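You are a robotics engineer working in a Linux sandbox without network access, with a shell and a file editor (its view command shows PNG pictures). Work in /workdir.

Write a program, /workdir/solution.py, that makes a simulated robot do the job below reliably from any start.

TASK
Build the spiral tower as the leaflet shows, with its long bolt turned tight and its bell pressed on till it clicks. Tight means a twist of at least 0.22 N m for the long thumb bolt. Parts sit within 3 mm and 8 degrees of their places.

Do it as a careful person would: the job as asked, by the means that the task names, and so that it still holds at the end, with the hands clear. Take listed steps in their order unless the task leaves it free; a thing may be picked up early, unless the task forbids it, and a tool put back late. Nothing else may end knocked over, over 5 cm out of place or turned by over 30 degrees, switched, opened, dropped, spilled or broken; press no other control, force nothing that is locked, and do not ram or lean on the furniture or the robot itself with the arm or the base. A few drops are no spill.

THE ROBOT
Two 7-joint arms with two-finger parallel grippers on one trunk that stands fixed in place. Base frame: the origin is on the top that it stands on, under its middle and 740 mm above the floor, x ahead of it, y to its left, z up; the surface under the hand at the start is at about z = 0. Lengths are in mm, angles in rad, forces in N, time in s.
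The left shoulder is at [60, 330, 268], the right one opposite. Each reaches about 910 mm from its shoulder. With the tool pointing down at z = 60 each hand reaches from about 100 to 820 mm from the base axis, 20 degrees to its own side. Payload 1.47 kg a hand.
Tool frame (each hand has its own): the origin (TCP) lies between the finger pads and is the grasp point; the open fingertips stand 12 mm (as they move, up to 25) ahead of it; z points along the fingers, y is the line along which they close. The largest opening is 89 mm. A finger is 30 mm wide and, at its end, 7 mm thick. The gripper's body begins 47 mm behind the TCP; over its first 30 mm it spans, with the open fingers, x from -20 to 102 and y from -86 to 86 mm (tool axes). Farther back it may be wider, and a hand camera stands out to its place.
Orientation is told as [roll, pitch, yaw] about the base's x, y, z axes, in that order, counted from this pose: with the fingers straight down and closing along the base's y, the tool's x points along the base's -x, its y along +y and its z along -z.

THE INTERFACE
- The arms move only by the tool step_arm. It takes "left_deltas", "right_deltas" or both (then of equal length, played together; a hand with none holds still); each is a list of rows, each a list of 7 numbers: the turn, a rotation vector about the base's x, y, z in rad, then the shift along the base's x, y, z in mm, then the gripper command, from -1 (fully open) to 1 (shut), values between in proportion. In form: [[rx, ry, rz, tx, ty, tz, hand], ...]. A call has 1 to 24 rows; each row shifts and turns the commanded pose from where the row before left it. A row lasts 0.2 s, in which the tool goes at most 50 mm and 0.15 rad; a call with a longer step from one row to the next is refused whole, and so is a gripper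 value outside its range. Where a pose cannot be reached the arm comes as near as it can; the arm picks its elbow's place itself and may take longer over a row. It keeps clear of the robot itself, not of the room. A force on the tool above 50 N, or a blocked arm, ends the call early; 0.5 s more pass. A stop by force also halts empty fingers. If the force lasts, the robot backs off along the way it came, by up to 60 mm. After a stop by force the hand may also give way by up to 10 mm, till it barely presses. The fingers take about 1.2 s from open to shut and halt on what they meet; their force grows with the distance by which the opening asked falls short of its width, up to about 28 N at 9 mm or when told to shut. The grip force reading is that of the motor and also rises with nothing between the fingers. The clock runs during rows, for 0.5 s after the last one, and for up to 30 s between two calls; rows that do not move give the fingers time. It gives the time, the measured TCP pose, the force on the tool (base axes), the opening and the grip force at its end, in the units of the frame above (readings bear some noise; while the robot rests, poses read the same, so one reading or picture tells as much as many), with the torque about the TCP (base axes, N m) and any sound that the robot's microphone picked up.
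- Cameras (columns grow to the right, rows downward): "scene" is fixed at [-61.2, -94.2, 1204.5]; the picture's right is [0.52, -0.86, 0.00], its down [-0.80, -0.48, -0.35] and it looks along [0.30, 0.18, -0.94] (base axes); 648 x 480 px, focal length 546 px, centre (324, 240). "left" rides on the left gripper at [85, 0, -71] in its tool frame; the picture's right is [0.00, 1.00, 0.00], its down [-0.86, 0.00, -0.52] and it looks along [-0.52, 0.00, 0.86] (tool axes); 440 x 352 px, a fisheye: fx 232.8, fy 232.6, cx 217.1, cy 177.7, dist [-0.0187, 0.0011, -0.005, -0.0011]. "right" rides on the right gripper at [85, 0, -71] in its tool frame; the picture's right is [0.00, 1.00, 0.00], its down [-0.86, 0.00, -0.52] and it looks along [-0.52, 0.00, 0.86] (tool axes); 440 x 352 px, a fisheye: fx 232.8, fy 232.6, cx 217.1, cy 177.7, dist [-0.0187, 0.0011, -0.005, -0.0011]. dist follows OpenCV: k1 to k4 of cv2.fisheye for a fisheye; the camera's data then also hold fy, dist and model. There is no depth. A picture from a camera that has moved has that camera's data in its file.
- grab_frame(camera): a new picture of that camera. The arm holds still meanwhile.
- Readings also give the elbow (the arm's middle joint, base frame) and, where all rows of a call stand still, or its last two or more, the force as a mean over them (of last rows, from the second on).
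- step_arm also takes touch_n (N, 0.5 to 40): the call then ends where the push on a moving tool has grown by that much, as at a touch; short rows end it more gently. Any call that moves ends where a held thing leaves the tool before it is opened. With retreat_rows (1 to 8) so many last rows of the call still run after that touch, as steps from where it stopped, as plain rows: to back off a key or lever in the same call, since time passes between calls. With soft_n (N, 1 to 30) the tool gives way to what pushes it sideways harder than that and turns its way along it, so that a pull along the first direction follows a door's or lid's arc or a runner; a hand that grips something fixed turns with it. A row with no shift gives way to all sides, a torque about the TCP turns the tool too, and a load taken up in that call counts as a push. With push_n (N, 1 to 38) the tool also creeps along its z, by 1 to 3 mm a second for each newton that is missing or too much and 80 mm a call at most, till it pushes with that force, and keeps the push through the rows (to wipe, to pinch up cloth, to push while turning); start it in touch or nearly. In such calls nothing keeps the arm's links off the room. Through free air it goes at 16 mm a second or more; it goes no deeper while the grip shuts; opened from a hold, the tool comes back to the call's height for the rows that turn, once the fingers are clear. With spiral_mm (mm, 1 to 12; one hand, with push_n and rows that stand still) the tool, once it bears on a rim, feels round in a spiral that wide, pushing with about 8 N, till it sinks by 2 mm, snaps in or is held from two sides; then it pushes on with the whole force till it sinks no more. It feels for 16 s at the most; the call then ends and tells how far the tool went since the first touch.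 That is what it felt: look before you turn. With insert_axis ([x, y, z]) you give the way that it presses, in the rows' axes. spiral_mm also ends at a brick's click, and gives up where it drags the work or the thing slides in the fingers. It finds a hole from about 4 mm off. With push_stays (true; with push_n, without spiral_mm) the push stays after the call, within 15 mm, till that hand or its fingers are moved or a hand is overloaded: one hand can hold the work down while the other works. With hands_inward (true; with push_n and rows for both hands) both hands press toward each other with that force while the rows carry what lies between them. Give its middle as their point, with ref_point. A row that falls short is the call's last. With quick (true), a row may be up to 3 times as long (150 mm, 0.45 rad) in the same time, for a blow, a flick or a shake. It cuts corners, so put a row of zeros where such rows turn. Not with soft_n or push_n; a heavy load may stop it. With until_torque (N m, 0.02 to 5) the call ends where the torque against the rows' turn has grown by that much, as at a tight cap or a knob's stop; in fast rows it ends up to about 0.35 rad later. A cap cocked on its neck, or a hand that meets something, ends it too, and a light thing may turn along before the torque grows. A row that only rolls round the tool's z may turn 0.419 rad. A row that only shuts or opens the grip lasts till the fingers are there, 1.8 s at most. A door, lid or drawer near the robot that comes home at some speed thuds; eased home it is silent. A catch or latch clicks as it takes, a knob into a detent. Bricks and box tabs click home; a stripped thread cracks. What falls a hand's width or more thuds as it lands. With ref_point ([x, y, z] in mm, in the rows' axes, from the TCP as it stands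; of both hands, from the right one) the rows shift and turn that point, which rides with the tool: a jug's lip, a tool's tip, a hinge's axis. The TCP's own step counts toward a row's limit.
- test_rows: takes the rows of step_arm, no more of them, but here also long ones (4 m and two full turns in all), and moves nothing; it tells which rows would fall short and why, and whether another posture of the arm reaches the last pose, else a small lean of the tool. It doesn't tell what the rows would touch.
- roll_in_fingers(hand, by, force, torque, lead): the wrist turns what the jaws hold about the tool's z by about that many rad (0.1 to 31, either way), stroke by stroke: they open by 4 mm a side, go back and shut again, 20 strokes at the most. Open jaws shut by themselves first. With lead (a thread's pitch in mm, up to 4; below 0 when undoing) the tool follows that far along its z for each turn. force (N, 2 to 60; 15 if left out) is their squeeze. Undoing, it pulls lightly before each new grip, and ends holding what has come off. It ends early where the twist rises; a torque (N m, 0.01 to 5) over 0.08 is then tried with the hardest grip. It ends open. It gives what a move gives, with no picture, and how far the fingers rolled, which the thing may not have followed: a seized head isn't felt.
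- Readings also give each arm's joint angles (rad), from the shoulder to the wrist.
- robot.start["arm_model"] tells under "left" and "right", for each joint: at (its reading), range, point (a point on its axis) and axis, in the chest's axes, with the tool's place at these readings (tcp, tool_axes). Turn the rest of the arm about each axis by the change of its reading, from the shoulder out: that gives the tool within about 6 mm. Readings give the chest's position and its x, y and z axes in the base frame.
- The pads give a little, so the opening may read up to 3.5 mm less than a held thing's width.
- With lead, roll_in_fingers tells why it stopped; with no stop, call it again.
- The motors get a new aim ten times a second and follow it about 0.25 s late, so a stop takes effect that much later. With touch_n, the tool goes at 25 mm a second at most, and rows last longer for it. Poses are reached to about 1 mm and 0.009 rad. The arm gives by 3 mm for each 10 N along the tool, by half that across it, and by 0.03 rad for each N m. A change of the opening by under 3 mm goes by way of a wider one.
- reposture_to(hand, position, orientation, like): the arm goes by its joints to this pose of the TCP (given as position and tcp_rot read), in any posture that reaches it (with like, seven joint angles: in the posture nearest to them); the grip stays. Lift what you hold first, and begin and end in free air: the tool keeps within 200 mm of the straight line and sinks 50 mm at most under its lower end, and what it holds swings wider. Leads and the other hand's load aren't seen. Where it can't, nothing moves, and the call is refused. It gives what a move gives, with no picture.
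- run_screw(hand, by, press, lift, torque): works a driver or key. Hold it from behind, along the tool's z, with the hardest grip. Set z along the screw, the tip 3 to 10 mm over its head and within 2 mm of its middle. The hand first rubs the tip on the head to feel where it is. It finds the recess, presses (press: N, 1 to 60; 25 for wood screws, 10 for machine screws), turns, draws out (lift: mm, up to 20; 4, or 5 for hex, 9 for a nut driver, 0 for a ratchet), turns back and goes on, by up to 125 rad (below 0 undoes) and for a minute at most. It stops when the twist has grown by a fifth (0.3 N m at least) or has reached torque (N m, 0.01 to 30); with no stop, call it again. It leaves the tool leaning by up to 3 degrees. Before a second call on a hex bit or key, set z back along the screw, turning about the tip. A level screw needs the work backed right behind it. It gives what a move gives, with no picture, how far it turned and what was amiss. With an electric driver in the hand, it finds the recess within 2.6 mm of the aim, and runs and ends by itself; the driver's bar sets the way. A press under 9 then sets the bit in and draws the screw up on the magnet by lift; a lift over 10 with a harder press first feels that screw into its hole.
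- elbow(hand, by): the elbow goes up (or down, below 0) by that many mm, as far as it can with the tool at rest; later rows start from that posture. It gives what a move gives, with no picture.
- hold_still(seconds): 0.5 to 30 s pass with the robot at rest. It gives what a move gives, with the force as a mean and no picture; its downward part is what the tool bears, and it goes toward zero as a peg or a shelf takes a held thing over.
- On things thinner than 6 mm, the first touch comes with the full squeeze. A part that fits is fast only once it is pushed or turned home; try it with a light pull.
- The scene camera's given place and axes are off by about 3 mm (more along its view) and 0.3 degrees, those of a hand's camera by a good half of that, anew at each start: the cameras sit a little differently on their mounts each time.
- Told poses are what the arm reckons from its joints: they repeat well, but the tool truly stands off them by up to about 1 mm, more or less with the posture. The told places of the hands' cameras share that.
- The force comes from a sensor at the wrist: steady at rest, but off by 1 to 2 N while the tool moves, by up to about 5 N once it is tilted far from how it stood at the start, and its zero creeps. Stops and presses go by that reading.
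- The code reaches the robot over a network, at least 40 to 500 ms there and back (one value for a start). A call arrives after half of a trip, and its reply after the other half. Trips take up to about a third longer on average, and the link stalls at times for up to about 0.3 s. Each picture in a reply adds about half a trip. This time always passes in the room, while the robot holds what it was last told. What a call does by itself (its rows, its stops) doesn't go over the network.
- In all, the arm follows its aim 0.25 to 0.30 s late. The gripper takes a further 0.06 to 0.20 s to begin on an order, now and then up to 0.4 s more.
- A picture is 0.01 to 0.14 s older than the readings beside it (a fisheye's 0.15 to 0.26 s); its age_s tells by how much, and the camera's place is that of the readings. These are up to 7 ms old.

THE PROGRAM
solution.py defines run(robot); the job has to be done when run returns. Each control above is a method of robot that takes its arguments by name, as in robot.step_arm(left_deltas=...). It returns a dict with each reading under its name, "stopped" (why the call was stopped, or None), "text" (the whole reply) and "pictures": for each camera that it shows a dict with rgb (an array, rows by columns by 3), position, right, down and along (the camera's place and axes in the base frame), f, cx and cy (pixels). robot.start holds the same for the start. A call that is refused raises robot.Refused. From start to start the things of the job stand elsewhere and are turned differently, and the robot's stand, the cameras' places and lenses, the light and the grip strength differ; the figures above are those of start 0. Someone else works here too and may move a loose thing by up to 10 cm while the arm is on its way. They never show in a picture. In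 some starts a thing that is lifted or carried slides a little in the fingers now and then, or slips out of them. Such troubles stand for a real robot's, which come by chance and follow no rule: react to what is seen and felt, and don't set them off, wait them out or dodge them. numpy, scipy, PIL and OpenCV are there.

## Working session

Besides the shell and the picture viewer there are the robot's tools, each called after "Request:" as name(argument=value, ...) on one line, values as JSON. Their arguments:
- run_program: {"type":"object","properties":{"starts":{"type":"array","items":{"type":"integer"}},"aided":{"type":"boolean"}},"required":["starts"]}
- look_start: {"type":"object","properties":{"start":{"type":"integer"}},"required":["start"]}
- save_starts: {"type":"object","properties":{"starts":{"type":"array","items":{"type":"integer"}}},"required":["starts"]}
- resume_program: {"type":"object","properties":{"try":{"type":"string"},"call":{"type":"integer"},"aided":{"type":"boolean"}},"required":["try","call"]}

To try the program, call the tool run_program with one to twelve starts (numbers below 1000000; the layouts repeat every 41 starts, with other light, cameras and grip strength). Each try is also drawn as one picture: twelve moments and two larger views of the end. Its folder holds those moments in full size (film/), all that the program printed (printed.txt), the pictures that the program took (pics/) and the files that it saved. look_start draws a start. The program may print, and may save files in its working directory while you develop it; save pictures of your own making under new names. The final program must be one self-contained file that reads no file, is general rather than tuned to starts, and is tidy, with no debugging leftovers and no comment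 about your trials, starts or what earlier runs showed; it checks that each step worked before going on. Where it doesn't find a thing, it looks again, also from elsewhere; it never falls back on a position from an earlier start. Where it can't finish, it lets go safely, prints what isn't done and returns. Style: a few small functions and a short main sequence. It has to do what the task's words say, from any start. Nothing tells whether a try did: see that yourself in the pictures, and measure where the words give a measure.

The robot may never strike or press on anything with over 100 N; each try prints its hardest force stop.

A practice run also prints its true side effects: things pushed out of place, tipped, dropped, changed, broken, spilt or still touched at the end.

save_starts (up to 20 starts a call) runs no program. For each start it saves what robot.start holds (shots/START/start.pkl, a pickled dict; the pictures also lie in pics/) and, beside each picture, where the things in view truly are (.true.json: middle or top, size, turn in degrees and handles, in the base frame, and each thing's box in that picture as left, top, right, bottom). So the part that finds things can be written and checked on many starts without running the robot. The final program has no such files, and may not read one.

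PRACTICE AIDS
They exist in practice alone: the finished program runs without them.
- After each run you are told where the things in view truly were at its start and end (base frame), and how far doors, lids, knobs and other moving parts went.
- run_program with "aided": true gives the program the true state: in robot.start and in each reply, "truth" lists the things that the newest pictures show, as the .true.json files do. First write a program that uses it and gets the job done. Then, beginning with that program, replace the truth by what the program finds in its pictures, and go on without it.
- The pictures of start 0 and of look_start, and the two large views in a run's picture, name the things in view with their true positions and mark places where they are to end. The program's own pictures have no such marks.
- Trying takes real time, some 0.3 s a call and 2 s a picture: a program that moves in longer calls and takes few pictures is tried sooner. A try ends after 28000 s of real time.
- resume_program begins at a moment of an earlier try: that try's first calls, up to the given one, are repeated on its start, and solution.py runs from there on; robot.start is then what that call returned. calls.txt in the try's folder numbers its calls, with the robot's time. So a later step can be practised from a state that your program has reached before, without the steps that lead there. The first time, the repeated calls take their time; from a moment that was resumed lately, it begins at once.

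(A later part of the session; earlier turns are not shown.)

```bash
cd /workdir; cat src/e_arm.py src/f_plan.py
```

```text
# ---------------------------------------------------------------- the hand and the room round it

DOWN = np.diag([-1.0, 1.0, -1.0, 1.0])
CAMERA = np.array([85.0, 0.0, -71.0])
FULLY_OPEN, PLAY = 89.0, 9.0
BODY = [(-38, 38, -62, 62, -250, -76), (-22, 38, -62, 62, -76, -45), (40, 104, -25, 25, -110, -48),
        (-78, -40, -25, 25, -180, -120)]


class Trouble(Exception):
    """A step did not go as it should."""


class NoWay(Trouble):
    """The hand cannot get to a pose."""


def fingertip(opening):
    """How far the fingers reach ahead of the TCP; they swing forward as they close."""
    return np.sqrt(55 ** 2 - (35.5 - (FULLY_OPEN - opening) / 2) ** 2) - 30


def finger_boxes(opening, tip):
    """Pads, ribs and knuckles as (x0, x1, y0, y1, z0, z1) in the tool frame."""
    y = opening / 2
    one = [(-15, 15, y, y + 7, tip - 40, tip), (-7, 7, y + 7, y + 14, tip - 45, tip - 9),
           (-19, 19, y, y + 42, -80, tip - 42)]
    return [b for x0, x1, y0, y1, z0, z1 in one for b in ((x0, x1, y0, y1, z0, z1), (x0, x1, -y1, -y0, z0, z1))]


def hand_tris(T, opening):
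    return apply(T, np.concatenate([box(*b) for b in finger_boxes(opening, fingertip(opening)) + BODY[:2]]))


@functools.lru_cache(None)
def hand_points(width, play):
    """Points that fill the fingers and the rest of a hand that is about to close on this width."""
    def filled(boxes, spacing):
        return np.array([p for b in boxes for p in itertools.product(
            *[np.linspace(lo, hi, int((hi - lo) / spacing) + 2) for lo, hi in np.reshape(b, (3, 2))])])
    boxes = finger_boxes(width + play, fingertip(width))
    return filled(boxes[:4], 4.5), filled(boxes[4:] + BODY, 18)


class Heights:
    """The height of whatever stands on each square millimetre of the table."""

    def __init__(self, solids, walls):
        tris = np.concatenate(solids)
        tris = tris[np.cross(tris[:, 1] - tris[:, 0], tris[:, 2] - tris[:, 0])[:, 2] > 1e-3]
        tris = tris[np.argsort(tris[..., 2].max(1))]
        exact = fill(np.zeros(MAP_SIZE, np.float32), tris[..., :2] - MAP_CORNER, tris[..., 2].max(1).tolist())
        front, right = (np.array([walls.front, walls.right]) - MAP_CORNER).astype(int)
        exact[front:] = exact[:, :right] = 2000
        self.solids, self.walls = solids, walls
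        self.near, self.wide = cv2.dilate(exact, square(3)), cv2.dilate(exact, square(21))

    def at(self, points, wide=False):
        cells = np.clip(np.round(points[..., :2] - MAP_CORNER), 0, MAP_SIZE - 1).astype(int)
        return (self.wide if wide else self.near)[cells[..., 0], cells[..., 1]]

    def floor(self, point):
        """The level on which a loose part lies here: that of the table, of a tray or of the base."""
        around = point[:2] + 12 * np.array(list(itertools.product((-1, 0, 1), repeat=2)))
        height = np.median(self.at(around))
        return 0.0 if height < 2 else TRAY_FLOOR if height < BOARD_TOP - 1 else BOARD_TOP

    def met(self, eye, point):
        """The height at which the line of sight to a point first comes close to something."""
        ray = np.linspace(eye, point, 100)
        return np.max(ray[:, 2] * (ray[:, 2] <= self.at(ray, wide=True)))

    def above(self, points, wide=False):
        """The least height of these points over what is below them."""
        return np.min(points[..., 2] - self.at(points, wide))

    def passes(self, points):
        """Whether these points are high enough to travel, also over a loose part that was moved unseen."""
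        return self.above(points, wide=True) > 14 and points[:, 2].min() > 45

    def under_hand(self, T, width):
        """The room left under a hand that stands at T, a little more open than the width."""
        fingers, body = hand_points(round(width), PLAY)
        return min(self.above(apply(T, fingers)), self.above(apply(T, body), wide=True) - 4)


class Walls(NamedTuple):
    right: float
    left: float
    front: float

    def enclose(self, point):
        return self.right < point[1] < self.left and 0 < point[0] < self.front


# ---------------------------------------------------------------- the arms

JOINT_RANGES = np.array([(-2.6, 2.6), (-1.2, 1.8), (-1, 1), (0.65, 3.06), (-1.3, 1.3), (0.2, 2.7), (-2.85, 2.85)])


class Arm:
    def __init__(self, robot, side):
        self.robot, self.side, self.mount = robot, side, np.eye(4)
        self.model = {key: np.array(value, float) for key, value in robot.start["arm_model"][side].items()}
        self.chest = pose(*robot.start["chest position"])
        self.shoulder = apply(self.chest, self.model["point"][0])
        self.outward = np.sign(self.shoulder[1])
        self.home = pose(*self.shoulder[:2], 550) @ pose(260, yaw=PI) @ DOWN
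        self.command, self.load, self.clicked = -1.0, None, False
        self.neighbour, self.solved, self.barred = None, {}, []
        self.read(robot.start)

    def read(self, reply):
        roll, pitch, yaw = reply[self.side + "_tcp_rot"]
        self.T = pose(*reply[self.side + "_position"], yaw, pitch, roll) @ DOWN
        self.q = np.array(reply[self.side + "_joint angles"])
        self.width, self.force = reply[self.side + "_gripper_width"], np.array(reply[self.side + "_contact_force"])
        self.clicked |= bool(re.search("heard.*(snap|click)", reply["text"]))
        return reply.get("stopped")

    def chain(self, q):
        """The tool's pose, and a point on and the axis of each joint, at these joint angles."""
        m, R, t, points, axes = self.model, np.eye(3), self.chest[:3, 3], [], []
        for turn, point, axis in zip(Rotation.from_rotvec(m["axis"] * (q - m["at"])[:, None]).as_matrix(),
                                     m["point"], m["axis"]):
            points.append(R @ point + t)
            axes.append(R @ axis)
            R, t = R @ turn, points[-1] - R @ turn @ point
        T = np.eye(4)
        T[:3, :3], T[:3, 3] = R @ m["tool_axes"].T, R @ m["tcp"] + t
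        return T, np.array(points), np.array(axes)

    def bend(self, T):
        """Joint angles, elbow straight up, that put the TCP and the tool's z as in T; the roll is left open."""
        wrist = T[:3, 3] - 247 * T[:3, 2] - self.shoulder
        q = np.array([np.arctan2(wrist[1], wrist[0]) * self.model["axis"][0, 2], 0, 0, 2, 0, 1.2, 0])
        for _ in range(25):
            now, points, axes = self.chain(q)
            miss = np.r_[(T[:3, 3] - now[:3, 3]) / 300, T[:3, 2] - now[:3, 2]]
            if norm(miss) < 2e-3:
                return q
            J = np.c_[np.cross(axes, now[:3, 3] - points) / 300, np.cross(axes, now[:3, 2])].T * (1, 1, 0, 1, 1, 1, 0)
            step = np.linalg.solve(J.T @ J + 1e-3 * np.eye(7), J.T @ miss)
            q = q + step * min(1, 0.5 / abs(step).max())
        return None

    def posture(self, T):
        """Joint angles for a tool pose, whatever the joints' ranges; None if it is too far."""
        key = tuple(np.round(np.r_[T[:3, 3], 200 * T[:3, 2]]))
        if key not in self.solved:
            q = self.bend(T) if norm(T[:3, 3] - 247 * T[:3, 2] - self.shoulder) < 730 else None
            self.solved[key] = None if q is None else (q, *self.chain(q))
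        if self.solved[key] is None:
            return None
        q, now, _, axes = self.solved[key]
        return np.r_[q[:6], np.arctan2(np.cross(now[:3, 0], T[:3, 0]) @ axes[6], now[:3, 0] @ T[:3, 0])]

    def solve(self, T):
        """Joint angles for a tool pose that is well within reach, else None."""
        q = self.posture(T)
        return q if q is not None and np.all((JOINT_RANGES[:, 0] < q) & (q < JOINT_RANGES[:, 1])) else None

    def balls(self, q):
        """Centres and radii of balls that enclose the arm, from the shoulder to the camera."""
        T, at, _ = self.chain(q)
        centres = [at[0], (at[0] + at[2]) / 2, at[3], (at[3] + at[4]) / 2, at[4], at[6], *apply(T, [(0, 0, -70), CAMERA])]
        return np.array(centres), np.array([75, 75, 88, 75, 62, 55, 70, 35])

    def gap(self, q):
        """The room between this arm and the other one at its home."""
        (centres, radii), (others, their_radii) = self.balls(q), self.neighbour
        return np.min(norm(centres[:, None] - others) - radii[:, None] - their_radii)

    def clear(self, q, heights):
        """Whether elbow, forearm and wrist are clear of the room, and the whole arm of the other one."""
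        centres, radii = self.balls(q)
        rim = np.array([-UP] + [(np.cos(a), np.sin(a), -0.6) for a in np.arange(12) * PI / 6])
        return heights.above(centres[2:6, None] + radii[2:6, None, None] * rim, wide=True) > 0 and self.gap(q) > 0

    def reaches(self, T, heights, rise=0):
        """Whether the arm can hold the tool at T and at a rise above it."""
        poses = [raised(T, z) for z in {0, rise}]
        return (all(self.solve(P) is not None and self.clear(self.solve(P), heights) for P in poses)
                and not any(near(P, bar, 25, 0.22) for P in poses for bar in self.barred))

    def outline(self):
        """Points of the hand and of what it holds, in the tool frame."""
        points = hand_points(round(self.width), 0)
        return np.concatenate([points[0][::3], points[1]] + (
            [apply(self.load.held, self.load.kind.shape.points[::3])] if self.load else []))

    def rows(self, rows, **options):
        """Runs rows of (shift, turn); tells why they were stopped, if they were."""
        rows = [[*map(float, row[3:]), *map(float, row[:3]), self.command] for row in rows]
        for first in range(0, len(rows), 24):
            stopped = self.read(self.robot.step_arm(**{self.side + "_deltas": rows[first:first + 24]}, **options))
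            if stopped:
                return stopped
        return None

    def line(self, T, step=20.0, **options):
        """Moves the tool straight to T."""
        twist = twist_between(self.T, T)
        count = int(max(norm(twist[:3]) / step, norm(twist[3:]) / 0.08)) + 1
        return self.rows([twist / count] * count, **options)

    def move(self, T, step=25.0, **options):
        """Moves the tool straight to T through what should be free air."""
        stopped = self.line(T, step, **options)
        if not stopped and norm(self.T[:3, 3] - T[:3, 3]) > 4:
            stopped = self.line(T, step, **options)
        if stopped:
            raise Trouble(stopped)
        if norm(self.T[:3, 3] - T[:3, 3]) > 6:
            self.barred.append(T)
            raise NoWay("the hand fell short")

    def settle(self, T, point=(0, 0, 0)):
        """Moves to T and corrects until a point that rides with the tool is closely there."""
        for _ in range(4):
            self.move(T, 12)
            if norm((apply(T, point) - apply(self.T, point)) * (1, 1, 0.3)) < 0.35:
                break

    def grip(self, opening):
        command = float(np.clip(1 - 2 * opening / FULLY_OPEN, -1, 1))
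        if command != self.command:
            self.command = command
            self.wait()

    def wait(self, rows=1):
        self.rows([np.zeros(6)] * rows)

    def level(self, start, goal, heights):
        """The lowest level at which the joints can swing from above one pose to above another, or None."""
        outline = self.outline()
        for level in np.arange(min(start[2, 3], goal[2, 3]), max(start[2, 3], goal[2, 3], 330) + 60, 15):
            first, last = (self.solve(at_least(T, level)) for T in (start, goal))
            if start is self.T:
                here, there = self.posture(start), self.posture(at_least(start, level))
                first = self.q if here is None or there is None else self.q + wrap(there - here)
            if first is not None and last is not None and all(
                    heights.passes(apply(self.chain(q)[0], outline)) and (self.clear(q, heights) or norm(q - first) < 0.4)
                    for q in np.linspace(first, last, int(abs(last - first).max() / 0.05) + 2)):
                return level
        return None

    def swing(self, goal, level):
        """Up, across by the joints and down, so that the elbow stays as planned; tells whether the robot agreed."""
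        above = at_least(goal, level)
        if level > self.T[2, 3] + 2:
            self.move(at_least(self.T, level))
        try:
            stopped = self.read(self.robot.reposture_to(
                hand=self.side, position=above[:3, 3].tolist(), like=self.solve(above).tolist(),
                orientation=Rotation.from_matrix((above @ DOWN)[:3, :3]).as_euler("xyz").tolist()))
        except self.robot.Refused:
            return False
        if stopped:
            raise Trouble(stopped)
        if level > goal[2, 3] + 2:
            self.move(goal)
        return True

    def routes(self, goal, heights):
        """Clear ways to a pose as (stop, level) pairs: the direct one, then those by a place nearer to the shoulder."""
        detours = [[pose(*self.shoulder[:2], z, bearing) @ pose(reach, yaw=PI) @ DOWN]
                   for z, reach, bearing in itertools.product((200, 320), (380, 290), (0, 0.5, -0.5, 1, -1))]
        for stops in [[]] + detours:
            levels = []
            for start, stop in zip([self.T] + stops, stops + [goal]):
                levels.append(None if None in levels else self.level(start, stop, heights))
            if None not in levels:
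                yield zip(stops + [goal], levels)

    def go(self, goal, heights):
        """Travels to a pose; one that cannot be reached is barred from later plans."""
        routes = itertools.islice(self.routes(goal, heights), 2)
        if not any(all(self.swing(stop, level) for stop, level in route) for route in routes):
            self.barred.append(goal)
            note("NoWay", self.side, self.T[:3, 3], goal[:3, 3], goal[:3, 2], self.q, self.solve(goal), bool(self.load))  # DEV
            raise NoWay("there is no clear way")

    def look(self, others=()):
        """A picture taken at rest; the hand and the other given triangles are known to block it."""
        self.wait()
        picture = self.robot.grab_frame(camera=self.side)["pictures"][self.side]
        return View(picture, self, [hand_tris(self.T, self.width), ROBOT, *others])


# ---------------------------------------------------------------- choosing grips

LOOK_HEIGHT, HOVER = 70.0, 24.0
LEANS = np.radians([0, 180, *[side * lean for lean in (15, 25, 35, *range(45, 180, 10)) for side in (1, -1)]])


class Move(NamedTuple):
    cost: float
    arm: Arm
    hold: np.ndarray         # the tool's pose in the part's frame
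    width: float
    skew: float = np.inf     # how far the hand leans from the best way of seating the part
    goal: np.ndarray = None
    seats: bool = False      # whether the goal is the part's seat


def skew(kind, hold):
    """Most parts are best seated with an upright hand; the bolt with a leaning one whose camera sees its tip."""
    return abs(np.arctan2(hold[2, 0], -hold[2, 2]) + 0.7 * (kind is BOLT))


def bite(grip, hold):
    """How far the line that a grip touches reaches into the pads of a hand that holds the part so."""
    x, _, z = apply(inv(hold), grip.point + np.outer(np.linspace(-1, 1, 5), grip.depth * UP)).T
    return np.minimum(fingertip(grip.width) - z, 1.5 * (15 - abs(x))).max()


def holds(part, heights):
    """(cost, hold, width, skew) for each way in which a hand could close on the part as it lies."""
    steepest = 1.4 if part.T[2, 2] < -0.7 else 1.0
    for grip, flip, lean in itertools.product(part.kind.grips, (0, PI), LEANS):
        turn = pose(*grip.point, grip.angle - PI / 2 + flip, lean) @ DOWN
        slopes = (part.T @ turn)[2, :3]
        tilt = np.arccos(np.clip(-slopes[2], -1, 1))
        options = []
        for side in (0, 5, -5, 9, -9, 12, -12) if tilt < steepest and abs(slopes[1]) < 0.45 else ():
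            T = part.T @ turn @ pose(side, 0, grip.depth - fingertip(grip.width))
            hold = inv(part.T) @ raised(T, max(0, 0.2 - heights.under_hand(T, grip.width)))
            if bite(grip, hold) > 4:
                cost = 2 * tilt + 10 / bite(grip, hold) + abs(side) / 40 + (not grip.fits) * (0.5 + 9 / grip.width)
                options.append((cost, hold, grip.width, skew(part.kind, turn) if grip.fits else np.inf))
        if options:
            yield min(options, key=lambda option: option[0])


def strain(arm, T, width):
    """How awkward a pose is for the arm, and how near to what the robot shuns: the other arm and the columns."""
    q, fingers = arm.solve(T), apply(T, np.concatenate(hand_points(round(width), PLAY)))
    crowding = np.max(np.where(fingers[:, 2:] < 22, 82, 74) - norm(fingers[:, None, :2] - COLUMNS))
    return (max(0, abs(q[6]) - 2.2) + 2 * max(0, 1.1 - q[3], q[3] - 2.9) + abs(q[4]) / 2 + abs(q[0]) / 4
            + max(0, crowding) / 3 + max(0, 55 - arm.gap(q)) / 20)


def pickups(part, arms, heights):
    """The moves that pick the part up, best first; those like one that has been tried come later."""
    options = []
    for (cost, hold, width, lean), arm in itertools.product(holds(part, heights), arms):
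        T = part.T @ hold
        if arm.reaches(T, heights, LOOK_HEIGHT):
            away = twist_between(arm.T, raised(T, LOOK_HEIGHT))
            cost += strain(arm, T, width) + min(norm(away[:3]) / 60 + 2 * norm(away[3:]), 0.7)
            cost += sum(0.3 + 0.6 * near(hold, old.hold, 15, 0.6) + near(hold, old.hold, 6, 0.15)
                        for old in part.tried if old.arm is arm)
            options.append(Move(cost, arm, hold, width, lean))
    return sorted(options, key=lambda move: move.cost)


def cheapest(moves):
    return min(filter(None, moves), key=lambda move: move.cost, default=None)


def first(options):
    return next(filter(None, options), None)


def delivery(move, goal, heights, rise):
    """The move, completed by a goal, or None if its hand cannot let go there."""
    arm, T = move.arm, goal @ move.hold
    if not arm.reaches(T, heights, rise):
        return None
    room = heights.under_hand(T, move.width)
    turn = abs(arm.solve(T)[6] - arm.q[6]) / 8 if arm.load else 0
    cost = move.cost + strain(arm, T, move.width) + turn + max(0, 1 - room / 8) / 2
    return move._replace(cost=cost, goal=goal) if room > 0 else None


def seating(kind, moves, seat, heights, slack=np.inf):
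    """The best of the moves that take the part straight to its seat, in any turn that suits it; or None."""
    count, best = kind.turns or 24, None
    for move in moves:
        if move.skew <= slack and (best is None or move.cost < best.cost):
            best = cheapest([best] + [delivery(move, seat @ pose(yaw=2 * PI * i / count), heights, kind.socket + HOVER)
                                      for i in range(count)])
    return best and best._replace(seats=True)


def free_places(part, rest, heights):
    """The resting pose, moved to bare level patches and turned; those nearest to the arms' best reach first."""
    rest = pose(*-apply(rest, part.kind.shape.corners.mean(0))[:2]) @ rest
    points = apply(rest, part.kind.shape.points[::2])
    spots = itertools.product(range(212, 521, 28), range(-560, 561, 28))
    for x, y in sorted(spots, key=lambda spot: norm(spot - part.middle[:2]) + 2 * abs(spot[0] - 370) + abs(spot[1])):
        for yaw in np.arange(8) * PI / 4 + heading(part.T @ inv(rest)):
            floor = heights.at(apply(pose(x, y, 0, yaw), points), wide=True)
            if floor.max() < TRAY_FLOOR + 0.1 and np.ptp(floor) < 0.1:
                yield pose(x, y, floor[0], yaw) @ rest


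def lets_go(move, rest):
    """Whether the hand stays above a bare table when the part that it holds has this pose."""
    fingers, body = (apply(rest @ move.hold, points)[:, 2].min() for points in hand_points(round(move.width), PLAY))
    return fingers > 0 and body > 4 and (rest @ move.hold)[2, 2] < -0.15


def layings(part, moves, rest, heights, tries=640):
    """For one free place after the other, the best of the moves that let the part go there in this pose."""
    moves = [move for move in moves if lets_go(move, rest)]
    for place in itertools.islice(free_places(part, rest, heights), tries * bool(moves)):
        move = cheapest(delivery(move, place, heights, HOVER + 30) for move in moves[:40])
        if move:
            yield move


def tipping(part, moves, heights):
    """A move that lets the part go as near to its usual pose as the hand allows, so that it tips over into it."""
    usual, tilts = resting_poses(part.kind)[0], (0, 0.3, 0.6, 0.8, 1, 1.1, 1.2, 1.3, 1.45, 1.6)
    options = ((move, grounded(part.kind, nudged(usual, np.r_[0, 0, 0, side * tilt * (usual @ move.hold)[:3, 1]]), 15 * (tilt > 1)))
               for tilt, move, side in itertools.product(tilts, moves, (1, -1)))
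    possible = itertools.islice((option for option in options if lets_go(*option)), 16)
    return first(first(layings(part, [move], rest, heights, 160)) for move, rest in possible)


def next_move(part, seat, arms, heights, cleared):
    """The move that takes the part to its seat, else one that makes that easier; cleared is the map without it."""
    kind, usual, moves = part.kind, resting_poses(part.kind)[0], pickups(part, arms, heights)

    def after(move):
        moved = Part(kind, move.goal)
        return moved, pickups(moved, arms, Heights([*cleared.solids, moved.tris], cleared.walls))

    for slack in (0.12, 0.65):
        stagings = itertools.islice(layings(part, moves, usual, cleared), 48)
        best = (seating(kind, moves, seat, cleared, slack)
                or first(move for move in stagings if seating(kind, after(move)[1], seat, cleared, slack)))
        if best:
            return best
    if lies_as_usual(kind, part.T):
        return None
    shifts = list(itertools.islice(layings(part, moves, grounded(kind, part.T), cleared), 12))
    return (first(move for move in shifts if first(layings(*after(move), usual, cleared)))
            or tipping(part, moves, cleared) or first(move for move in shifts if tipping(*after(move), cleared)))
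```

```bash
cd /workdir; cat src/g_job.py
```

```text
# ---------------------------------------------------------------- the bench and what stands on it

class Bench:
    def __init__(self, robot):
        self.robot, self.arms = robot, [Arm(robot, "left"), Arm(robot, "right")]
        for arm, other in (self.arms, self.arms[::-1]):
            arm.neighbour = other.balls(other.solve(other.home))
        self.parts, self.base, self.leaflet = [], None, []
        self.walls, self.fixtures = Walls(-470, 800, 665), [apply(pose(475, y), LEAFLET) for y in (-220, 0, 220)]

    def heights(self, without=None):
        parts = [part.tris for part in self.parts if part is not without and (part is self.base or not part.lost)]
        return Heights([ROBOT, *self.fixtures, *parts], self.walls)

    def built(self):
        return [part for part in self.parts if part.step]

    def go(self, arm, goal):
        """Sends the other arm home and this one to a pose."""
        for mover, T in [(other, other.home) for other in self.arms if other is not arm] + [(arm, goal)]:
            if not near(mover.T, T, 8, 0.1):
                mover.go(T, self.heights(without=mover.load))

    def look(self, arm):
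        return arm.look(self.leaflet)

    def toward(self, part, view):
        """The view, knowing which other parts may stand in front of this one."""
        view = copy.copy(view)
        view.hidden = view.hidden + [other.tris for other in self.parts if other is not part and not other.lost
                                     and norm(other.middle[:2] - part.middle[:2]) < 170]
        return view

    def view_from(self, station, turns, arms=None):
        """A view down a station's z, with the camera in the first of these turns that a hand manages; or None."""
        heights = self.heights()
        for turn, arm in itertools.product(turns, arms or sorted(self.arms, key=lambda a: norm(a.shoulder - station[:3, 3]))):
            T = station @ pose(yaw=-arm.outward * turn, pitch=0.54) @ DOWN @ pose(*-CAMERA)
            if arm.reaches(T, heights) and heights.under_hand(T, FULLY_OPEN) > 35:
                with contextlib.suppress(NoWay):
                    self.go(arm, T)
                    arm.grip(FULLY_OPEN)
                    return self.look(arm)
        return None

    def sweep(self, x, height):
        """Views along the whole table; both hands look at its middle, where their fingers hide something."""
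        left, right = self.arms
        rows = self.walls.right + np.linspace(170, 1070, 6)
        places = [(y, right) for y in rows[rows < 90]] + [(y, left) for y in rows[rows > -180][::-1]]
        views = [self.view_from(pose(x, y, height), (1.57, 2.4, PI, -2.4, -1.57), [arm]) for y, arm in places]
        return list(filter(None, views))

    def outlooks(self, point):
        """One set of views after the other: from above a point, then of the whole table from new places."""
        station = pose(np.clip(point[0], 200, 520), max(point[1], self.walls.right + 130), 310)
        for turns in (1.57, 2.4, PI, 0.8), (-1.57, -2.4, -0.8):
            yield list(filter(None, [self.view_from(station, turns)]))
        for x, height in (290, 270), (470, 330), (380, 340):
            yield self.sweep(x, height)

    def surround(self, point):
        """Close views of a point from up to three sides."""
        heights = self.heights()

        def view_from_side(bearing):
            stations = [pose(*point, bearing + aside, slant) @ pose(z=distance) for aside in (0, 0.6, -0.6)
                        for slant, distance in ((0.55, 200), (0.3, 260), (0.8, 260))]
            return first(self.view_from(station, (PI, 2.4, -2.4)) for station in stations
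                         if heights.above(np.linspace(station[:3, 3], point, 40)[:32]) > 0)

        return list(itertools.islice(filter(None, map(view_from_side, np.array([1, 2, 3, 0]) * PI / 2)), 3))

    def survey(self):
        """Finds the walls, the leaflet, the trays and all the parts, and calibrates both hand cameras."""
        right, self.parts = self.arms[1], []
        start = View(self.robot.start["pictures"]["right"], right, [hand_tris(right.T, right.width), ROBOT])
        self.walls = self.walls._replace(right=border([Plan(start)], 1, -440, -1000) or min(-470, right.T[1, 3] - 100))
        views = self.sweep(380, 340)
        self.map_room(views)
        self.parts = [self.base] = self.identify([BASE], views)
        if self.base.lost:
            self.refind_base()
        for arm in self.arms:
            self.calibrate(arm)
        for view in views:
            view.frame = view.told @ view.arm.mount
        for tray in spot([Plan(view) for view in views], [TRAY, TRAY], [], self.heights()):
            T = refine(views, TRAY.shape, pose(*tray.T[:2, 3], 0, wrap(4 * heading(tray.T)) / 4), [5, 5, 0.1, 1e-3, 1e-3, 0.05])
            self.fixtures += [apply(T, TRAY.shape.tris)] + [apply(T, HOLDERS)] * int(T[1, 3] < self.base.T[1, 3])
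            note("tray", T[:2, 3], heading(T))  # DEV
        self.parts = self.parts + self.identify(KINDS[1:], views)
        for part in self.parts:
            if part.lost:
                self.refind(part)

    def identify(self, kinds, views):
        """A part for each of these kinds; one that the views do not show counts as lost."""
        parts, missing = spot([Plan(view) for view in views], kinds, self.parts, self.heights()), list(kinds)
        for part in parts:
            missing.remove(part.kind)
        return parts + [Part(kind, pose(350), lost=True) for kind in missing]

    def map_room(self, views):
        stand = find_leaflet([Plan(view) for view in views])
        self.fixtures = [apply(stand, LEAFLET)]
        self.leaflet = [apply(stand @ pose(pitch=LEAFLET_LEAN), box(-5, 5, -208, 208, -5, 315))]
        for view in views:
            view.hidden += self.leaflet
        plans = [Plan(view) for view in views]
        self.walls = Walls(border(plans, 1, -440, -1000) or self.walls.right, border(plans, 1, 380, 1000) or 800,
                           border(plans, 0, 620, 900) or self.walls.front)
        note("walls", np.array(self.walls), stand[:2, 3])  # DEV

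    def calibrate(self, arm):
        """Measures how the arm's camera sits from pictures all round the base."""
        heights, toward = self.heights(), self.base.middle[:2] - arm.shoulder[:2]
        middle = arm.shoulder[:2] + toward * np.clip(norm(toward), 300, 620) / norm(toward)
        middle[0] = min(middle[0], 380)
        bearing, views = np.arctan2(*(middle - arm.shoulder[:2])[::-1]), []
        for turn, z in ((0.7, 190), (2.3, 120), (4.0, 190), (5.6, 120)):
            T = pose(*middle, z, bearing + turn) @ DOWN
            if arm.reaches(T, heights) and heights.under_hand(T, FULLY_OPEN) > 30:
                self.go(arm, T)
                views.append(self.look(arm))
        arm.mount, self.base.T = calibrate(views, BASE.shape, self.base.T)
        note("mount", arm.side, twist_between(np.eye(4), arm.mount) * [1, 1, 1, 57, 57, 57], self.base.T[:3, 3], heading(self.base.T), np.array([match(v, BASE.shape, self.base.T) for v in views]))  # DEV

    def refind(self, part, seat=None):
        """Finds a part anew that is not where it was; if it was lost above its seat, looks there first."""
        known, heights = [other for other in self.parts if not other.lost], self.heights()
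        hunches = [Part(part.kind, seat)] if seat is not None and norm((seat - part.T)[:2, 3]) < 30 else []
        sighted = (rough for views in self.outlooks(part.middle)
                   for rough in spot([Plan(view) for view in views], [part.kind] * 2, known, heights, fallen=True))
        found = first(self.examine(rough, known, heights) for rough in itertools.chain(hunches, sighted))
        if not found:
            raise Trouble("the " + part.kind.name + " is not to be found")
        part.T, part.lost = unspun(part.kind, found.T), False

    def examine(self, rough, known, heights):
        """The part as close views from all round show it, or None if they do not bear it out."""
        kind, views = rough.kind, [self.toward(rough, view) for view in self.surround(rough.middle)]
        seeds = [rough] + [part for view in views
                           for _, part in Plan(view).without(known, kind.colour).sightings(kind, heights, True)
                           if norm(part.middle - rough.middle) < 60]

        def possible(T):
            return not any(other.kind.shape is kind.shape and near(other.T, T, 7, 0.4) for other in known)

        T = best_fit(views, kind.shape, [T for seed in seeds for T in (seed.T, seed.turned_round())], possible)
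        for view in views: note("examine", kind.name, len(seeds), match(view, kind.shape, T), len(view.edges(kind.shape, T)), Part(kind, T).middle, T[:3, 2], keep=(view, kind.name, T))  # DEV
        scores = sorted(match(view, kind.shape, T) for view in views)
        return Part(kind, T) if views and possible(T) and np.mean(scores[-2:]) > 0.38 else None

    def refind_base(self):
        """Finds the base anew; with parts on it, which hide its bosses, it is taken not to have turned right round."""
        loose = [part for part in self.parts if not (part.lost or part.step)]
        found = first(first(spot([Plan(view) for view in views], [BASE], loose, self.heights()))
                      for views in self.outlooks(self.base.middle))
        if not found:
            raise Trouble("the base is not to be found")
        backward = self.built() and not near(found.T, self.base.T, np.inf, PI / 2)
        self.move_base(found.turned_round() if backward else found.T)
        self.base.lost = False

    def move_base(self, T):
        shift = T @ inv(self.base.T)
        for part in [self.base, *self.built()]:
            part.T = shift @ part.T

    def track_base(self, view):
        """Follows the base, which gives a little when parts are pushed onto it."""
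        view = self.toward(self.base, view)
        if len(view.edges(BASE.shape, self.base.T)) < 60:
            return
        T = refine([view], BASE.shape, shuffle(view, BASE.shape, self.base.T, 7, 0.03), [3, 3, 0.05, 1e-3, 1e-3, 0.05])
        note("base", match(view, BASE.shape, T), len(view.edges(BASE.shape, T)), twist_between(self.base.T, T)[[0, 1, 5]] * [1, 1, 57])  # DEV
        if match(view, BASE.shape, T) < 0.35:
            self.base.lost = True
            raise Trouble("the base has moved")
        self.move_base(T)

    def locate(self, arm, part, span):
        """Fits a loose part's pose to a close view, level on its floor if it seems so; tells how well it matches."""
        view, kind, floor = self.toward(part, self.look(arm)), part.kind, self.heights(without=part).floor(part.middle)
        guesses = [grounded(kind, part.T, floor), part.T]
        if part.T[2, 2] > 0.98:
            guesses[:1] = [pose(*part.T[:2, 3], floor, heading(part.T) + turn) for turn in (0, PI)[:1 + (kind is CHUTE)]]
        options = []
        for rank, guess in enumerate(guesses):
            flat = polish(view, kind, guess, span)
            free = refine([view], kind.shape, flat, [3, 3, 2.5, 0.06, 0.06, 0.1], (6, 5, 4, 4, 3, 3, 2, 2))
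            options += [(match(view, kind.shape, T) - doubt - 0.015 * rank, T) for T, doubt in ((flat, 0), (free, 0.05))]
        score, T = max(options, key=lambda option: option[0])
        note("locate", kind.name, np.array([o[0] for o in options]), T[:3, 3], twist_between(part.T, T), keep=(view, kind.name, T))  # DEV
        part.T = unspun(kind, T)
        return score
```

```bash
cd /workdir; cat src/h_work.py harness.py inject.py
```

```text
# ---------------------------------------------------------------- handling parts

def fetch(bench, part, place):
    """Takes the part into a grip in which it can be seated, laying it down elsewhere first if need be."""
    seen = False
    for _ in range(14):
        if part.lost:
            bench.refind(part, bench.base.T @ place)
        move = next_move(part, bench.base.T @ place, bench.arms, bench.heights(), bench.heights(without=part))
        if move is None:
            part.lost = True
            raise Trouble("no grip suits the " + part.kind.name)
        note("plan", move.arm.side, move.cost, move.seats, move.width, move.hold[:3, 3], move.hold[:3, 2], move.goal[:3, 3], move.goal[2, 2])  # DEV
        above = raised(part.T @ move.hold, LOOK_HEIGHT)
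        if not seen or not near(move.arm.T, above, 15, 0.25):
            seen = approach(bench, move, above, part)
            continue
        pick(bench, move, part)
        if move.seats:
            return move
        lay(bench, move.arm, move.goal)
        part.tried, seen = part.tried[:-1], False
    raise Trouble("could not get hold of the " + part.kind.name)


def approach(bench, move, above, part):
    """Brings the hand above a part, open just enough for it; tells whether it got there and saw the part."""
    arm, opening = move.arm, move.width + PLAY
    if opening < arm.width:
        arm.grip(opening)
    try:
        bench.go(arm, above)
    except NoWay:
        return False
    arm.grip(opening)
    part.lost = bench.locate(arm, part, 7) < 0.36
    return not part.lost


def pick(bench, move, part):
    """Closes the hand on a part and measures how it lies in the fingers."""
    arm, T, before = move.arm, part.T @ move.hold, part.T
    part.tried.append(move)
    arm.grip(move.width + PLAY)
    arm.move(raised(T, 50))
    stopped = arm.line(raised(T, 14), touch_n=8)
    if not stopped:
        arm.settle(raised(T, 14))
        stopped = arm.line(T, 2, touch_n=8)
    note("down", stopped and stopped[:50], twist_between(T, arm.T), arm.force)  # DEV
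    if arm.T[2, 3] > T[2, 3] + 3.5:
        part.lost = True
        raise Trouble("the fingers met something at the " + part.kind.name)
    arm.grip(0)
    note("gripped", arm.width)  # DEV
    score = bench.locate(arm, part, 3)
    if abs(arm.width - move.width) > min(5, 0.6 * move.width) or score < 0.25:
        part.lost = True
        raise Trouble("the fingers missed the " + part.kind.name)
    if part.T[:3, 0] @ before[:3, 0] < 0:
        raise Trouble("the " + part.kind.name + " lies the other way round")
    arm.load, part.origin = part, part.T
    part.held, part.width, part.clarity = inv(arm.T) @ part.T, arm.width, score


def sight_load(bench, arm):
    """Takes a picture and corrects how the part lies in the fingers; gives the view, and whether it has slid."""
    part, shape, view = arm.load, arm.load.kind.shape, bench.look(arm)
    if abs(arm.width - part.width) > min(5, 0.6 * part.width):
        raise Trouble("the " + part.kind.name + " has slipped")
    expected = arm.T @ part.held
    doubt = [3, 3, 0.7, 0.02, 0.02, 0.1] if part.kind is BOLT else [0.4, 0.4, 2, 0.02, 0.02, 0.03]
    part.T = refine([view], shape, expected, doubt, (6, 5, 4, 3, 2, 2, 2))
    note("in hand", arm.width, match(view, shape, part.T), twist_between(expected, part.T), keep=(view, part.kind.name, part.T))  # DEV
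    if match(view, shape, part.T) < 0.8 * part.clarity:
        pads = arm.T @ pose(z=fingertip(arm.width) - 5, roll=PI / 2)
        slid = refine([view], shape, shuffle(view, shape, expected, 10, 0.65, pads), doubt)
        note("slid", match(view, shape, slid), twist_between(part.held, inv(arm.T) @ slid), keep=(view, part.kind.name, slid))  # DEV
        if match(view, shape, slid) > match(view, shape, part.T) + 0.08:
            part.T = slid
    part.held = inv(arm.T) @ part.T
    return view, not near(expected, part.T, 15 if part.kind is BOLT else 4, 0.12)


def release(arm, way=35 * UP):
    """Takes the push off the held part, lets it go and draws the hand away."""
    part, arm.load = arm.load, None
    part.T = arm.T @ part.held
    if arm.force[2] > 4:
        arm.rows([[0, 0, 0.33 * arm.force[2], 0, 0, 0]])
    arm.grip(arm.width + PLAY + 2)
    arm.move(pose(*way) @ arm.T)


def lay(bench, arm, place):
    """Sets the held part down gently; one that may not have come to rest in that pose counts as lost."""
    part = arm.load
    bench.go(arm, raised(place, HOVER + 30) @ inv(part.held))
    if sight_load(bench, arm)[1]:
        raise Trouble("the " + part.kind.name + " has slid in the fingers")
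    goal = place @ inv(part.held)
    stopped = arm.line(raised(goal, 8), touch_n=5) or arm.line(raised(goal, -1), 1.5, touch_n=3)
    note("lay", stopped and stopped[:50], twist_between(goal, arm.T))  # DEV
    part.lost = arm.T[2, 3] > goal[2, 3] + 6 or not lies_as_usual(part.kind, place)
    release(arm, -55 * arm.T[:3, 2])
    part.T = place


def put_back(bench, arm):
    """Lays the held part on a free place; failing that, straight below the hand."""
    part = arm.load
    with contextlib.suppress(NoWay):
        if abs(arm.width - part.width) < 5:
            move = tipping(part, [Move(0, arm, inv(part.held), arm.width)], bench.heights(without=part))
            return lay(bench, arm, move.goal if move else part.origin)
    arm.line(raised(arm.T, 15 - arm.T[2, 3]), touch_n=5)
    part.lost = True
    return release(arm)


# ---------------------------------------------------------------- building

def aim(bench, arm, receiver, place):
    """The seat's pose, from a view that shows the held part, the base and the part that receives it."""
    view, slid = sight_load(bench, arm)
    if slid or match(view, arm.load.kind.shape, arm.load.T) < 0.2:
        raise Trouble("the " + arm.load.kind.name + " has slid in the fingers")
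    bench.track_base(view)
    view = bench.toward(receiver, view)
    T = refine([view], receiver.kind.shape, receiver.T, [1, 1, 0.05, 1e-3, 1e-3, 0.015], (3, 3, 2, 2, 2))
    note("aim", match(view, receiver.kind.shape, T), len(view.edges(receiver.kind.shape, T)), twist_between(receiver.T, T)[[0, 1, 5]] * [1, 1, 57], keep=(view, receiver.kind.name, T))  # DEV
    seat = T @ inv(receiver.T) @ bench.base.T @ place
    return seat @ pose(yaw=heading(inv(T) @ receiver.T) / 2)   # half way back to true, so that play does not add up


def insert(arm, seat):
    """Lowers the held part onto its seat, feeling round for it if it meets a rim; tells whether it is down."""
    part, kind = arm.load, arm.load.kind
    goal, slack, arm.clicked = seat @ inv(part.held), 12 if kind is BOLT else 2, False
    arm.settle(raised(goal, kind.socket + 3), part.held[:3, 3])
    stopped = arm.line(raised(goal, kind.socket - 14 if kind is BOLT else -kind.push / 2), 1.5, touch_n=kind.push)
    if kind is BOLT and not stopped:
        stopped = arm.line(goal, 3, touch_n=kind.push)
    left = twist_between(seat, arm.T @ part.held)
    note("insert", stopped and stopped[:60], left, arm.force)  # DEV
    if not (arm.clicked if kind is BELL else left[2] <= slack) and kind is not BOLT and arm.width > part.width - 5:
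        arm.rows([np.zeros(6)] * 2, push_n=kind.push + 3, spiral_mm=3, insert_axis=[0, 0, -1])
        left = twist_between(seat, arm.T @ part.held)
        note("spiral", left)  # DEV
    return arm.clicked if kind is BELL else left[2] <= slack


def shows_seated(bench, view, part, place, slack):
    """Whether a view shows the part on its seat, no higher than the slack allows."""
    bench.track_base(view)
    view, seat, shape = bench.toward(part, view), bench.base.T @ place, part.kind.shape
    turns = np.arange(6) * PI / 18 if part.kind is BOLT else [0]
    fits = [refine([view], shape, raised(seat, height) @ pose(yaw=turn), [0.7, 0.7, 2, 0.02, 0.02, 0.04])
            for height in (0, 5, 10) for turn in turns]
    T = max(fits, key=lambda T: match(view, shape, T) - 0.004 * (T - seat)[2, 3])
    note("after", np.array([match(view, shape, T) for T in fits[:3]]), match(view, shape, T), twist_between(seat, T), keep=(view, part.kind.name, T))  # DEV
    return match(view, shape, T) > 0.3 and (T - seat)[2, 3] < slack and norm((T - seat)[:2, 3]) < 3


def is_seated(bench, arm, part, place, slack=3):
    """Looks whether the part is on its seat: from where the hand is and, in doubt, from other sides."""
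    if shows_seated(bench, bench.look(arm), part, place, slack):
        return True
    verdicts = [shows_seated(bench, view, part, place, slack) for view in bench.surround(part.middle)]
    return 2 * sum(verdicts) > len(verdicts)


def fit(bench, step):
    """Fetches a part for a step of the leaflet and seats it."""
    kind = step.kind
    receiver = max((p for p in [bench.base, *bench.built()] if p.kind is step.onto), key=lambda p: p.T[2, 3])
    part = min((p for p in bench.parts if p.kind is kind and not p.step),
               key=lambda p: (not (p.lost or p.tried), norm(p.middle - bench.base.middle)))
    move = fetch(bench, part, step.place)
    move = seating(kind, [move._replace(hold=inv(part.held))], bench.base.T @ step.place, bench.heights(without=part)) or move
    arm, place = move.arm, inv(bench.base.T) @ move.goal
    for _ in range(3):
        bench.go(arm, raised(bench.base.T @ place, kind.socket + HOVER) @ inv(part.held))
        seat = aim(bench, arm, receiver, place)
        if insert(arm, seat):
            break
        arm.move(raised(seat, kind.socket + HOVER) @ inv(part.held))
    else:
        raise Trouble("the " + kind.name + " does not go in")
    release(arm)
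    part.lost = not is_seated(bench, arm, part, place, 14 if kind is BOLT else 3)
    if part.lost:
        raise Trouble("the " + kind.name + " does not sit on its seat")
    part.T, part.step = bench.base.T @ place, step


def tighten(bench):
    """Takes the bolt's knob from above and turns it down until the twist is well over what the task asks."""
    bolt = next(part for part in bench.built() if part.kind is BOLT)
    heights, knob = bench.heights(), pose(z=150 + fingertip(33))
    grips = [(arm, bolt.T @ knob @ pose(yaw=i * PI / 6) @ DOWN) for arm in bench.arms for i in range(12)]
    grips = [(arm, T) for arm, T in grips if arm.reaches(T, heights, 45)]
    if not grips:
        raise Trouble("the bolt's knob is out of reach")
    arm, T = min(grips, key=lambda grip: strain(*grip, 33) + abs(grip[0].solve(grip[1])[6]))
    on_bolt = inv(bolt.T) @ T
    bench.go(arm, raised(T, 45))
    arm.grip(50)
    bench.track_base(bench.look(arm))
    arm.move(bolt.T @ on_bolt, touch_n=8)
    stopped = first(arm.read(bench.robot.roll_in_fingers(hand=arm.side, by=25, force=15, torque=0.32, lead=1.0))
                    for _ in range(4))
    note("roll", stopped, arm.T[:3, 3])  # DEV
    arm.grip(50)
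    arm.move(raised(arm.T, 45))
    if "torque asked" not in str(stopped) or not is_seated(bench, arm, bolt, bolt.step.place, 4):
        raise Trouble("the bolt is not down and tight")


def recover(bench):
    """Notes a part that has dropped, puts back one that is still held, and frees the fingers."""
    for arm in bench.arms:
        if arm.load:
            arm.wait(6)
        if arm.load and arm.width < 2:
            arm.load.T, arm.load.lost, arm.load = arm.T @ arm.load.held, True, None
        if arm.load:
            put_back(bench, arm)
        elif arm.command > 0.99:
            arm.grip(arm.width + PLAY)
    if bench.base and bench.base.lost:
        bench.refind_base()


def attempt(bench, action, *arguments):
    """Does a step, recovering and trying again where it goes wrong."""
    for arm in bench.arms:
        arm.barred = []
    for tries_left in range(9, -1, -1):
        try:
            recover(bench)
            return action(bench, *arguments)
        except Trouble as trouble:
            note("TROUBLE", trouble)  # DEV
            if not tries_left:
                raise


def withdraw(bench):
    """Lets go of what is still held and takes the hands out of the way."""
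    with contextlib.suppress(Trouble):
        attempt(bench, lambda _: None)
    for arm in bench.arms:
        with contextlib.suppress(Trouble):
            arm.go(arm.home, bench.heights())


def run(robot):
    bench = Bench(robot)
    try:
        attempt(bench, Bench.survey)
        for step in STEPS:
            attempt(bench, fit, step)
            if step.kind is BOLT:
                attempt(bench, tighten)
    except Trouble as trouble:
        missing = [step.kind.name for step in STEPS if not any(part.step is step for part in bench.parts)]
        print(f"Not done, because {trouble}. Still to be fitted: {', '.join(missing)}.")
    withdraw(bench)


# ================= development harness
import pickle, time, traceback, os
np.set_printoptions(precision=2, suppress=True, linewidth=200)
_S = dict(cap=1e9, log=None, kept=[], t=0, n=0, t0=0)
def note(*a, keep=None):
    if keep:
        v = keep[0]; _S['kept'].append((v.lens, v.frame, [h.astype('f') for h in v.hidden], *keep[1:])); a = (*a, '#%d' % (len(_S['kept']) - 1))
    print('%d %.0f/%.0f' % (_S['n'], _S['t'], time.time() - _S['t0']), *[round(float(x), 2) if isinstance(x, (float, np.floating)) else x for x in a], file=_S['log'], flush=True)
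class _Robot:
    def __init__(s, r): s.r = r; s.start = r.start; s.Refused = r.Refused
    def __getattr__(s, name):
        def call(**k):
            try: r = getattr(s.r, name)(**k)
            except s.Refused as e: note('REFUSED', name, e); raise
            _S['n'] += 1
            if 'time_s' in r:
                dt = r['time_s'] - _S['t']; _S['t'] = r['time_s']
                if _S['t'] > _S['cap']: _S['cap'] = 1e9; raise RuntimeError('step took too long')
                extra = [l for l in r['text'].split('\n') if l and not l.startswith(('left_', 'right_', 'time_s', 'chest', 'stops so')) and 'joints allow' not in l]
                extra = [e for e in extra if 'changed by as much as was asked' not in e]
                if extra and extra != _S.get('extra'): note('  >', name, [e[:170 if name != 'roll_in_fingers' else 600] for e in extra])
                _S['extra'] = extra
                if name == 'reposture_to':
                    e = np.array(r[k['hand'] + '_joint angles']) - k['like']
                    if abs(e).max() > .4 or VERBOSE: note('  swing', k['hand'], np.round(k['position']), 'dt', round(dt, 1), 'dq', e)
            return r
        return call
_KINDS = {k.name: k for k in KINDS}
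def _save(b, i):
    st = dict(parts=[(p.kind.name, p.T, [s is p.step for s in STEPS].index(True) + 1 if p.step else 0, p.lost) for p in b.parts], walls=tuple(b.walls), leaflet=b.leaflet, fixtures=b.fixtures,
              mounts=[a.mount for a in b.arms], n=_S['n'], step=i)
    pickle.dump(st, open('ck%02d.pkl' % i, 'wb')); note('=== step', i, _NAMES[min(i, 17)])
def _load(b, f):
    st = pickle.load(open(f, 'rb')); b.parts = []
    for n, T, s, lost in st['parts']: b.parts.append(Part(_KINDS[n], T)); b.parts[-1].step = STEPS[s - 1] if s else None; b.parts[-1].lost = lost
    b.base = [p for p in b.parts if p.kind is BASE][0]; b.walls = Walls(*st['walls']); b.leaflet = st['leaflet']; b.fixtures = st['fixtures']
    for a, m in zip(b.arms, st['mounts']): a.mount = m; a.command = float(np.clip(1 - 2 * a.width / 89, -1, 1))
    _S['n'] = st['n']; return st['step']
_TODO = [t for s in STEPS for t in [(fit, s)] + [(tighten,)] * (s[0] is BOLT)]
_NAMES = [t[1].kind.name if len(t) > 1 else 'tighten' for t in _TODO] + ['end']
def _orbit(b, i):
    ps = [p for p in b.parts if not p.step and (p.lost or p.tried)]
    for p in ps[:1]:
        for dx, dy, t in ((0, 0, 1.57), (-110, 0, 3.14), (0, 110, 1.57), (0, -110, -1.57), (90, 0, 0.8)):
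            v = b.view_from(pose(np.clip(p.middle[0], 230, 480) + dx, p.middle[1] + dy, 290), (t, 2.4, -2.4, 1.57, -1.57))
            if v: note('orbit', keep=(v, p.kind.name, p.T))
def run(robot):
    _S['log'] = open('log.txt', 'w'); _S['t0'] = time.time()
    if RESUME: robot.start.setdefault('arm_model', pickle.load(open(os.path.dirname(RESUME) + '/model.pkl', 'rb')))
    pickle.dump(robot.start['arm_model'], open('model.pkl', 'wb'))
    b = Bench(_Robot(robot)); i = first = 0
    try:
        if RESUME: i = first = _load(b, RESUME)
        else: attempt(b, Bench.survey)
        for i in range(first, min(LAST, len(_TODO))):
            _S['cap'] = (_S['t'] or robot.start['time_s']) + 600; _save(b, i); attempt(b, *_TODO[i])
        _S['cap'] = 1e9
        _save(b, max(first, min(LAST, len(_TODO))))
        EXTRA(b)
        withdraw(b)
    except Exception as e:
        note(traceback.format_exc()); print('FAILED step', i, repr(e)[:200])
        try: _save(b, 99); _orbit(b, i)
        except Exception: note(traceback.format_exc())
    pickle.dump(_S['kept'], open('kept.pkl', 'wb'))
if 'EXTRA' not in globals():
    def EXTRA(b): pass

# ---- fault injection: drop parts on the way
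_pick, _dropped, _rng = pick, set(), []
def pick(bench, move, part):
    _pick(bench, move, part)
    if not _rng: _rng.append(np.random.default_rng(int(abs(bench.base.T[0, 3] * 1000)) % 99991))
    rng, arm = _rng[0], move.arm
    if part in _dropped or rng.random() > (.25 if part.kind.shape is GREEN.shape else .6): _dropped.add(part); return
    _dropped.add(part); heights = bench.heights(without=part); goal = move.goal @ move.hold
    for _ in range(60):
        f, a, tilt = rng.uniform(0, 1), rng.uniform(0, 2 * PI), rng.uniform(0, 1)
        T = nudged(arm.T, np.r_[f * (goal - arm.T)[:2, 3], rng.uniform(50, 90 + 100 * f), tilt * np.cos(a), tilt * np.sin(a), 0])
        if arm.reaches(T, heights) and heights.passes(apply(T, arm.outline())) and arm.level(arm.T, T, heights) is not None:
            bench.go(arm, T); arm.grip(arm.width + 14); arm.wait(2); arm.grip(0)
            raise Trouble('INJECTED %s at %s tilt %.1f' % (part.kind.name, T[:3, 3].round(), tilt))
```

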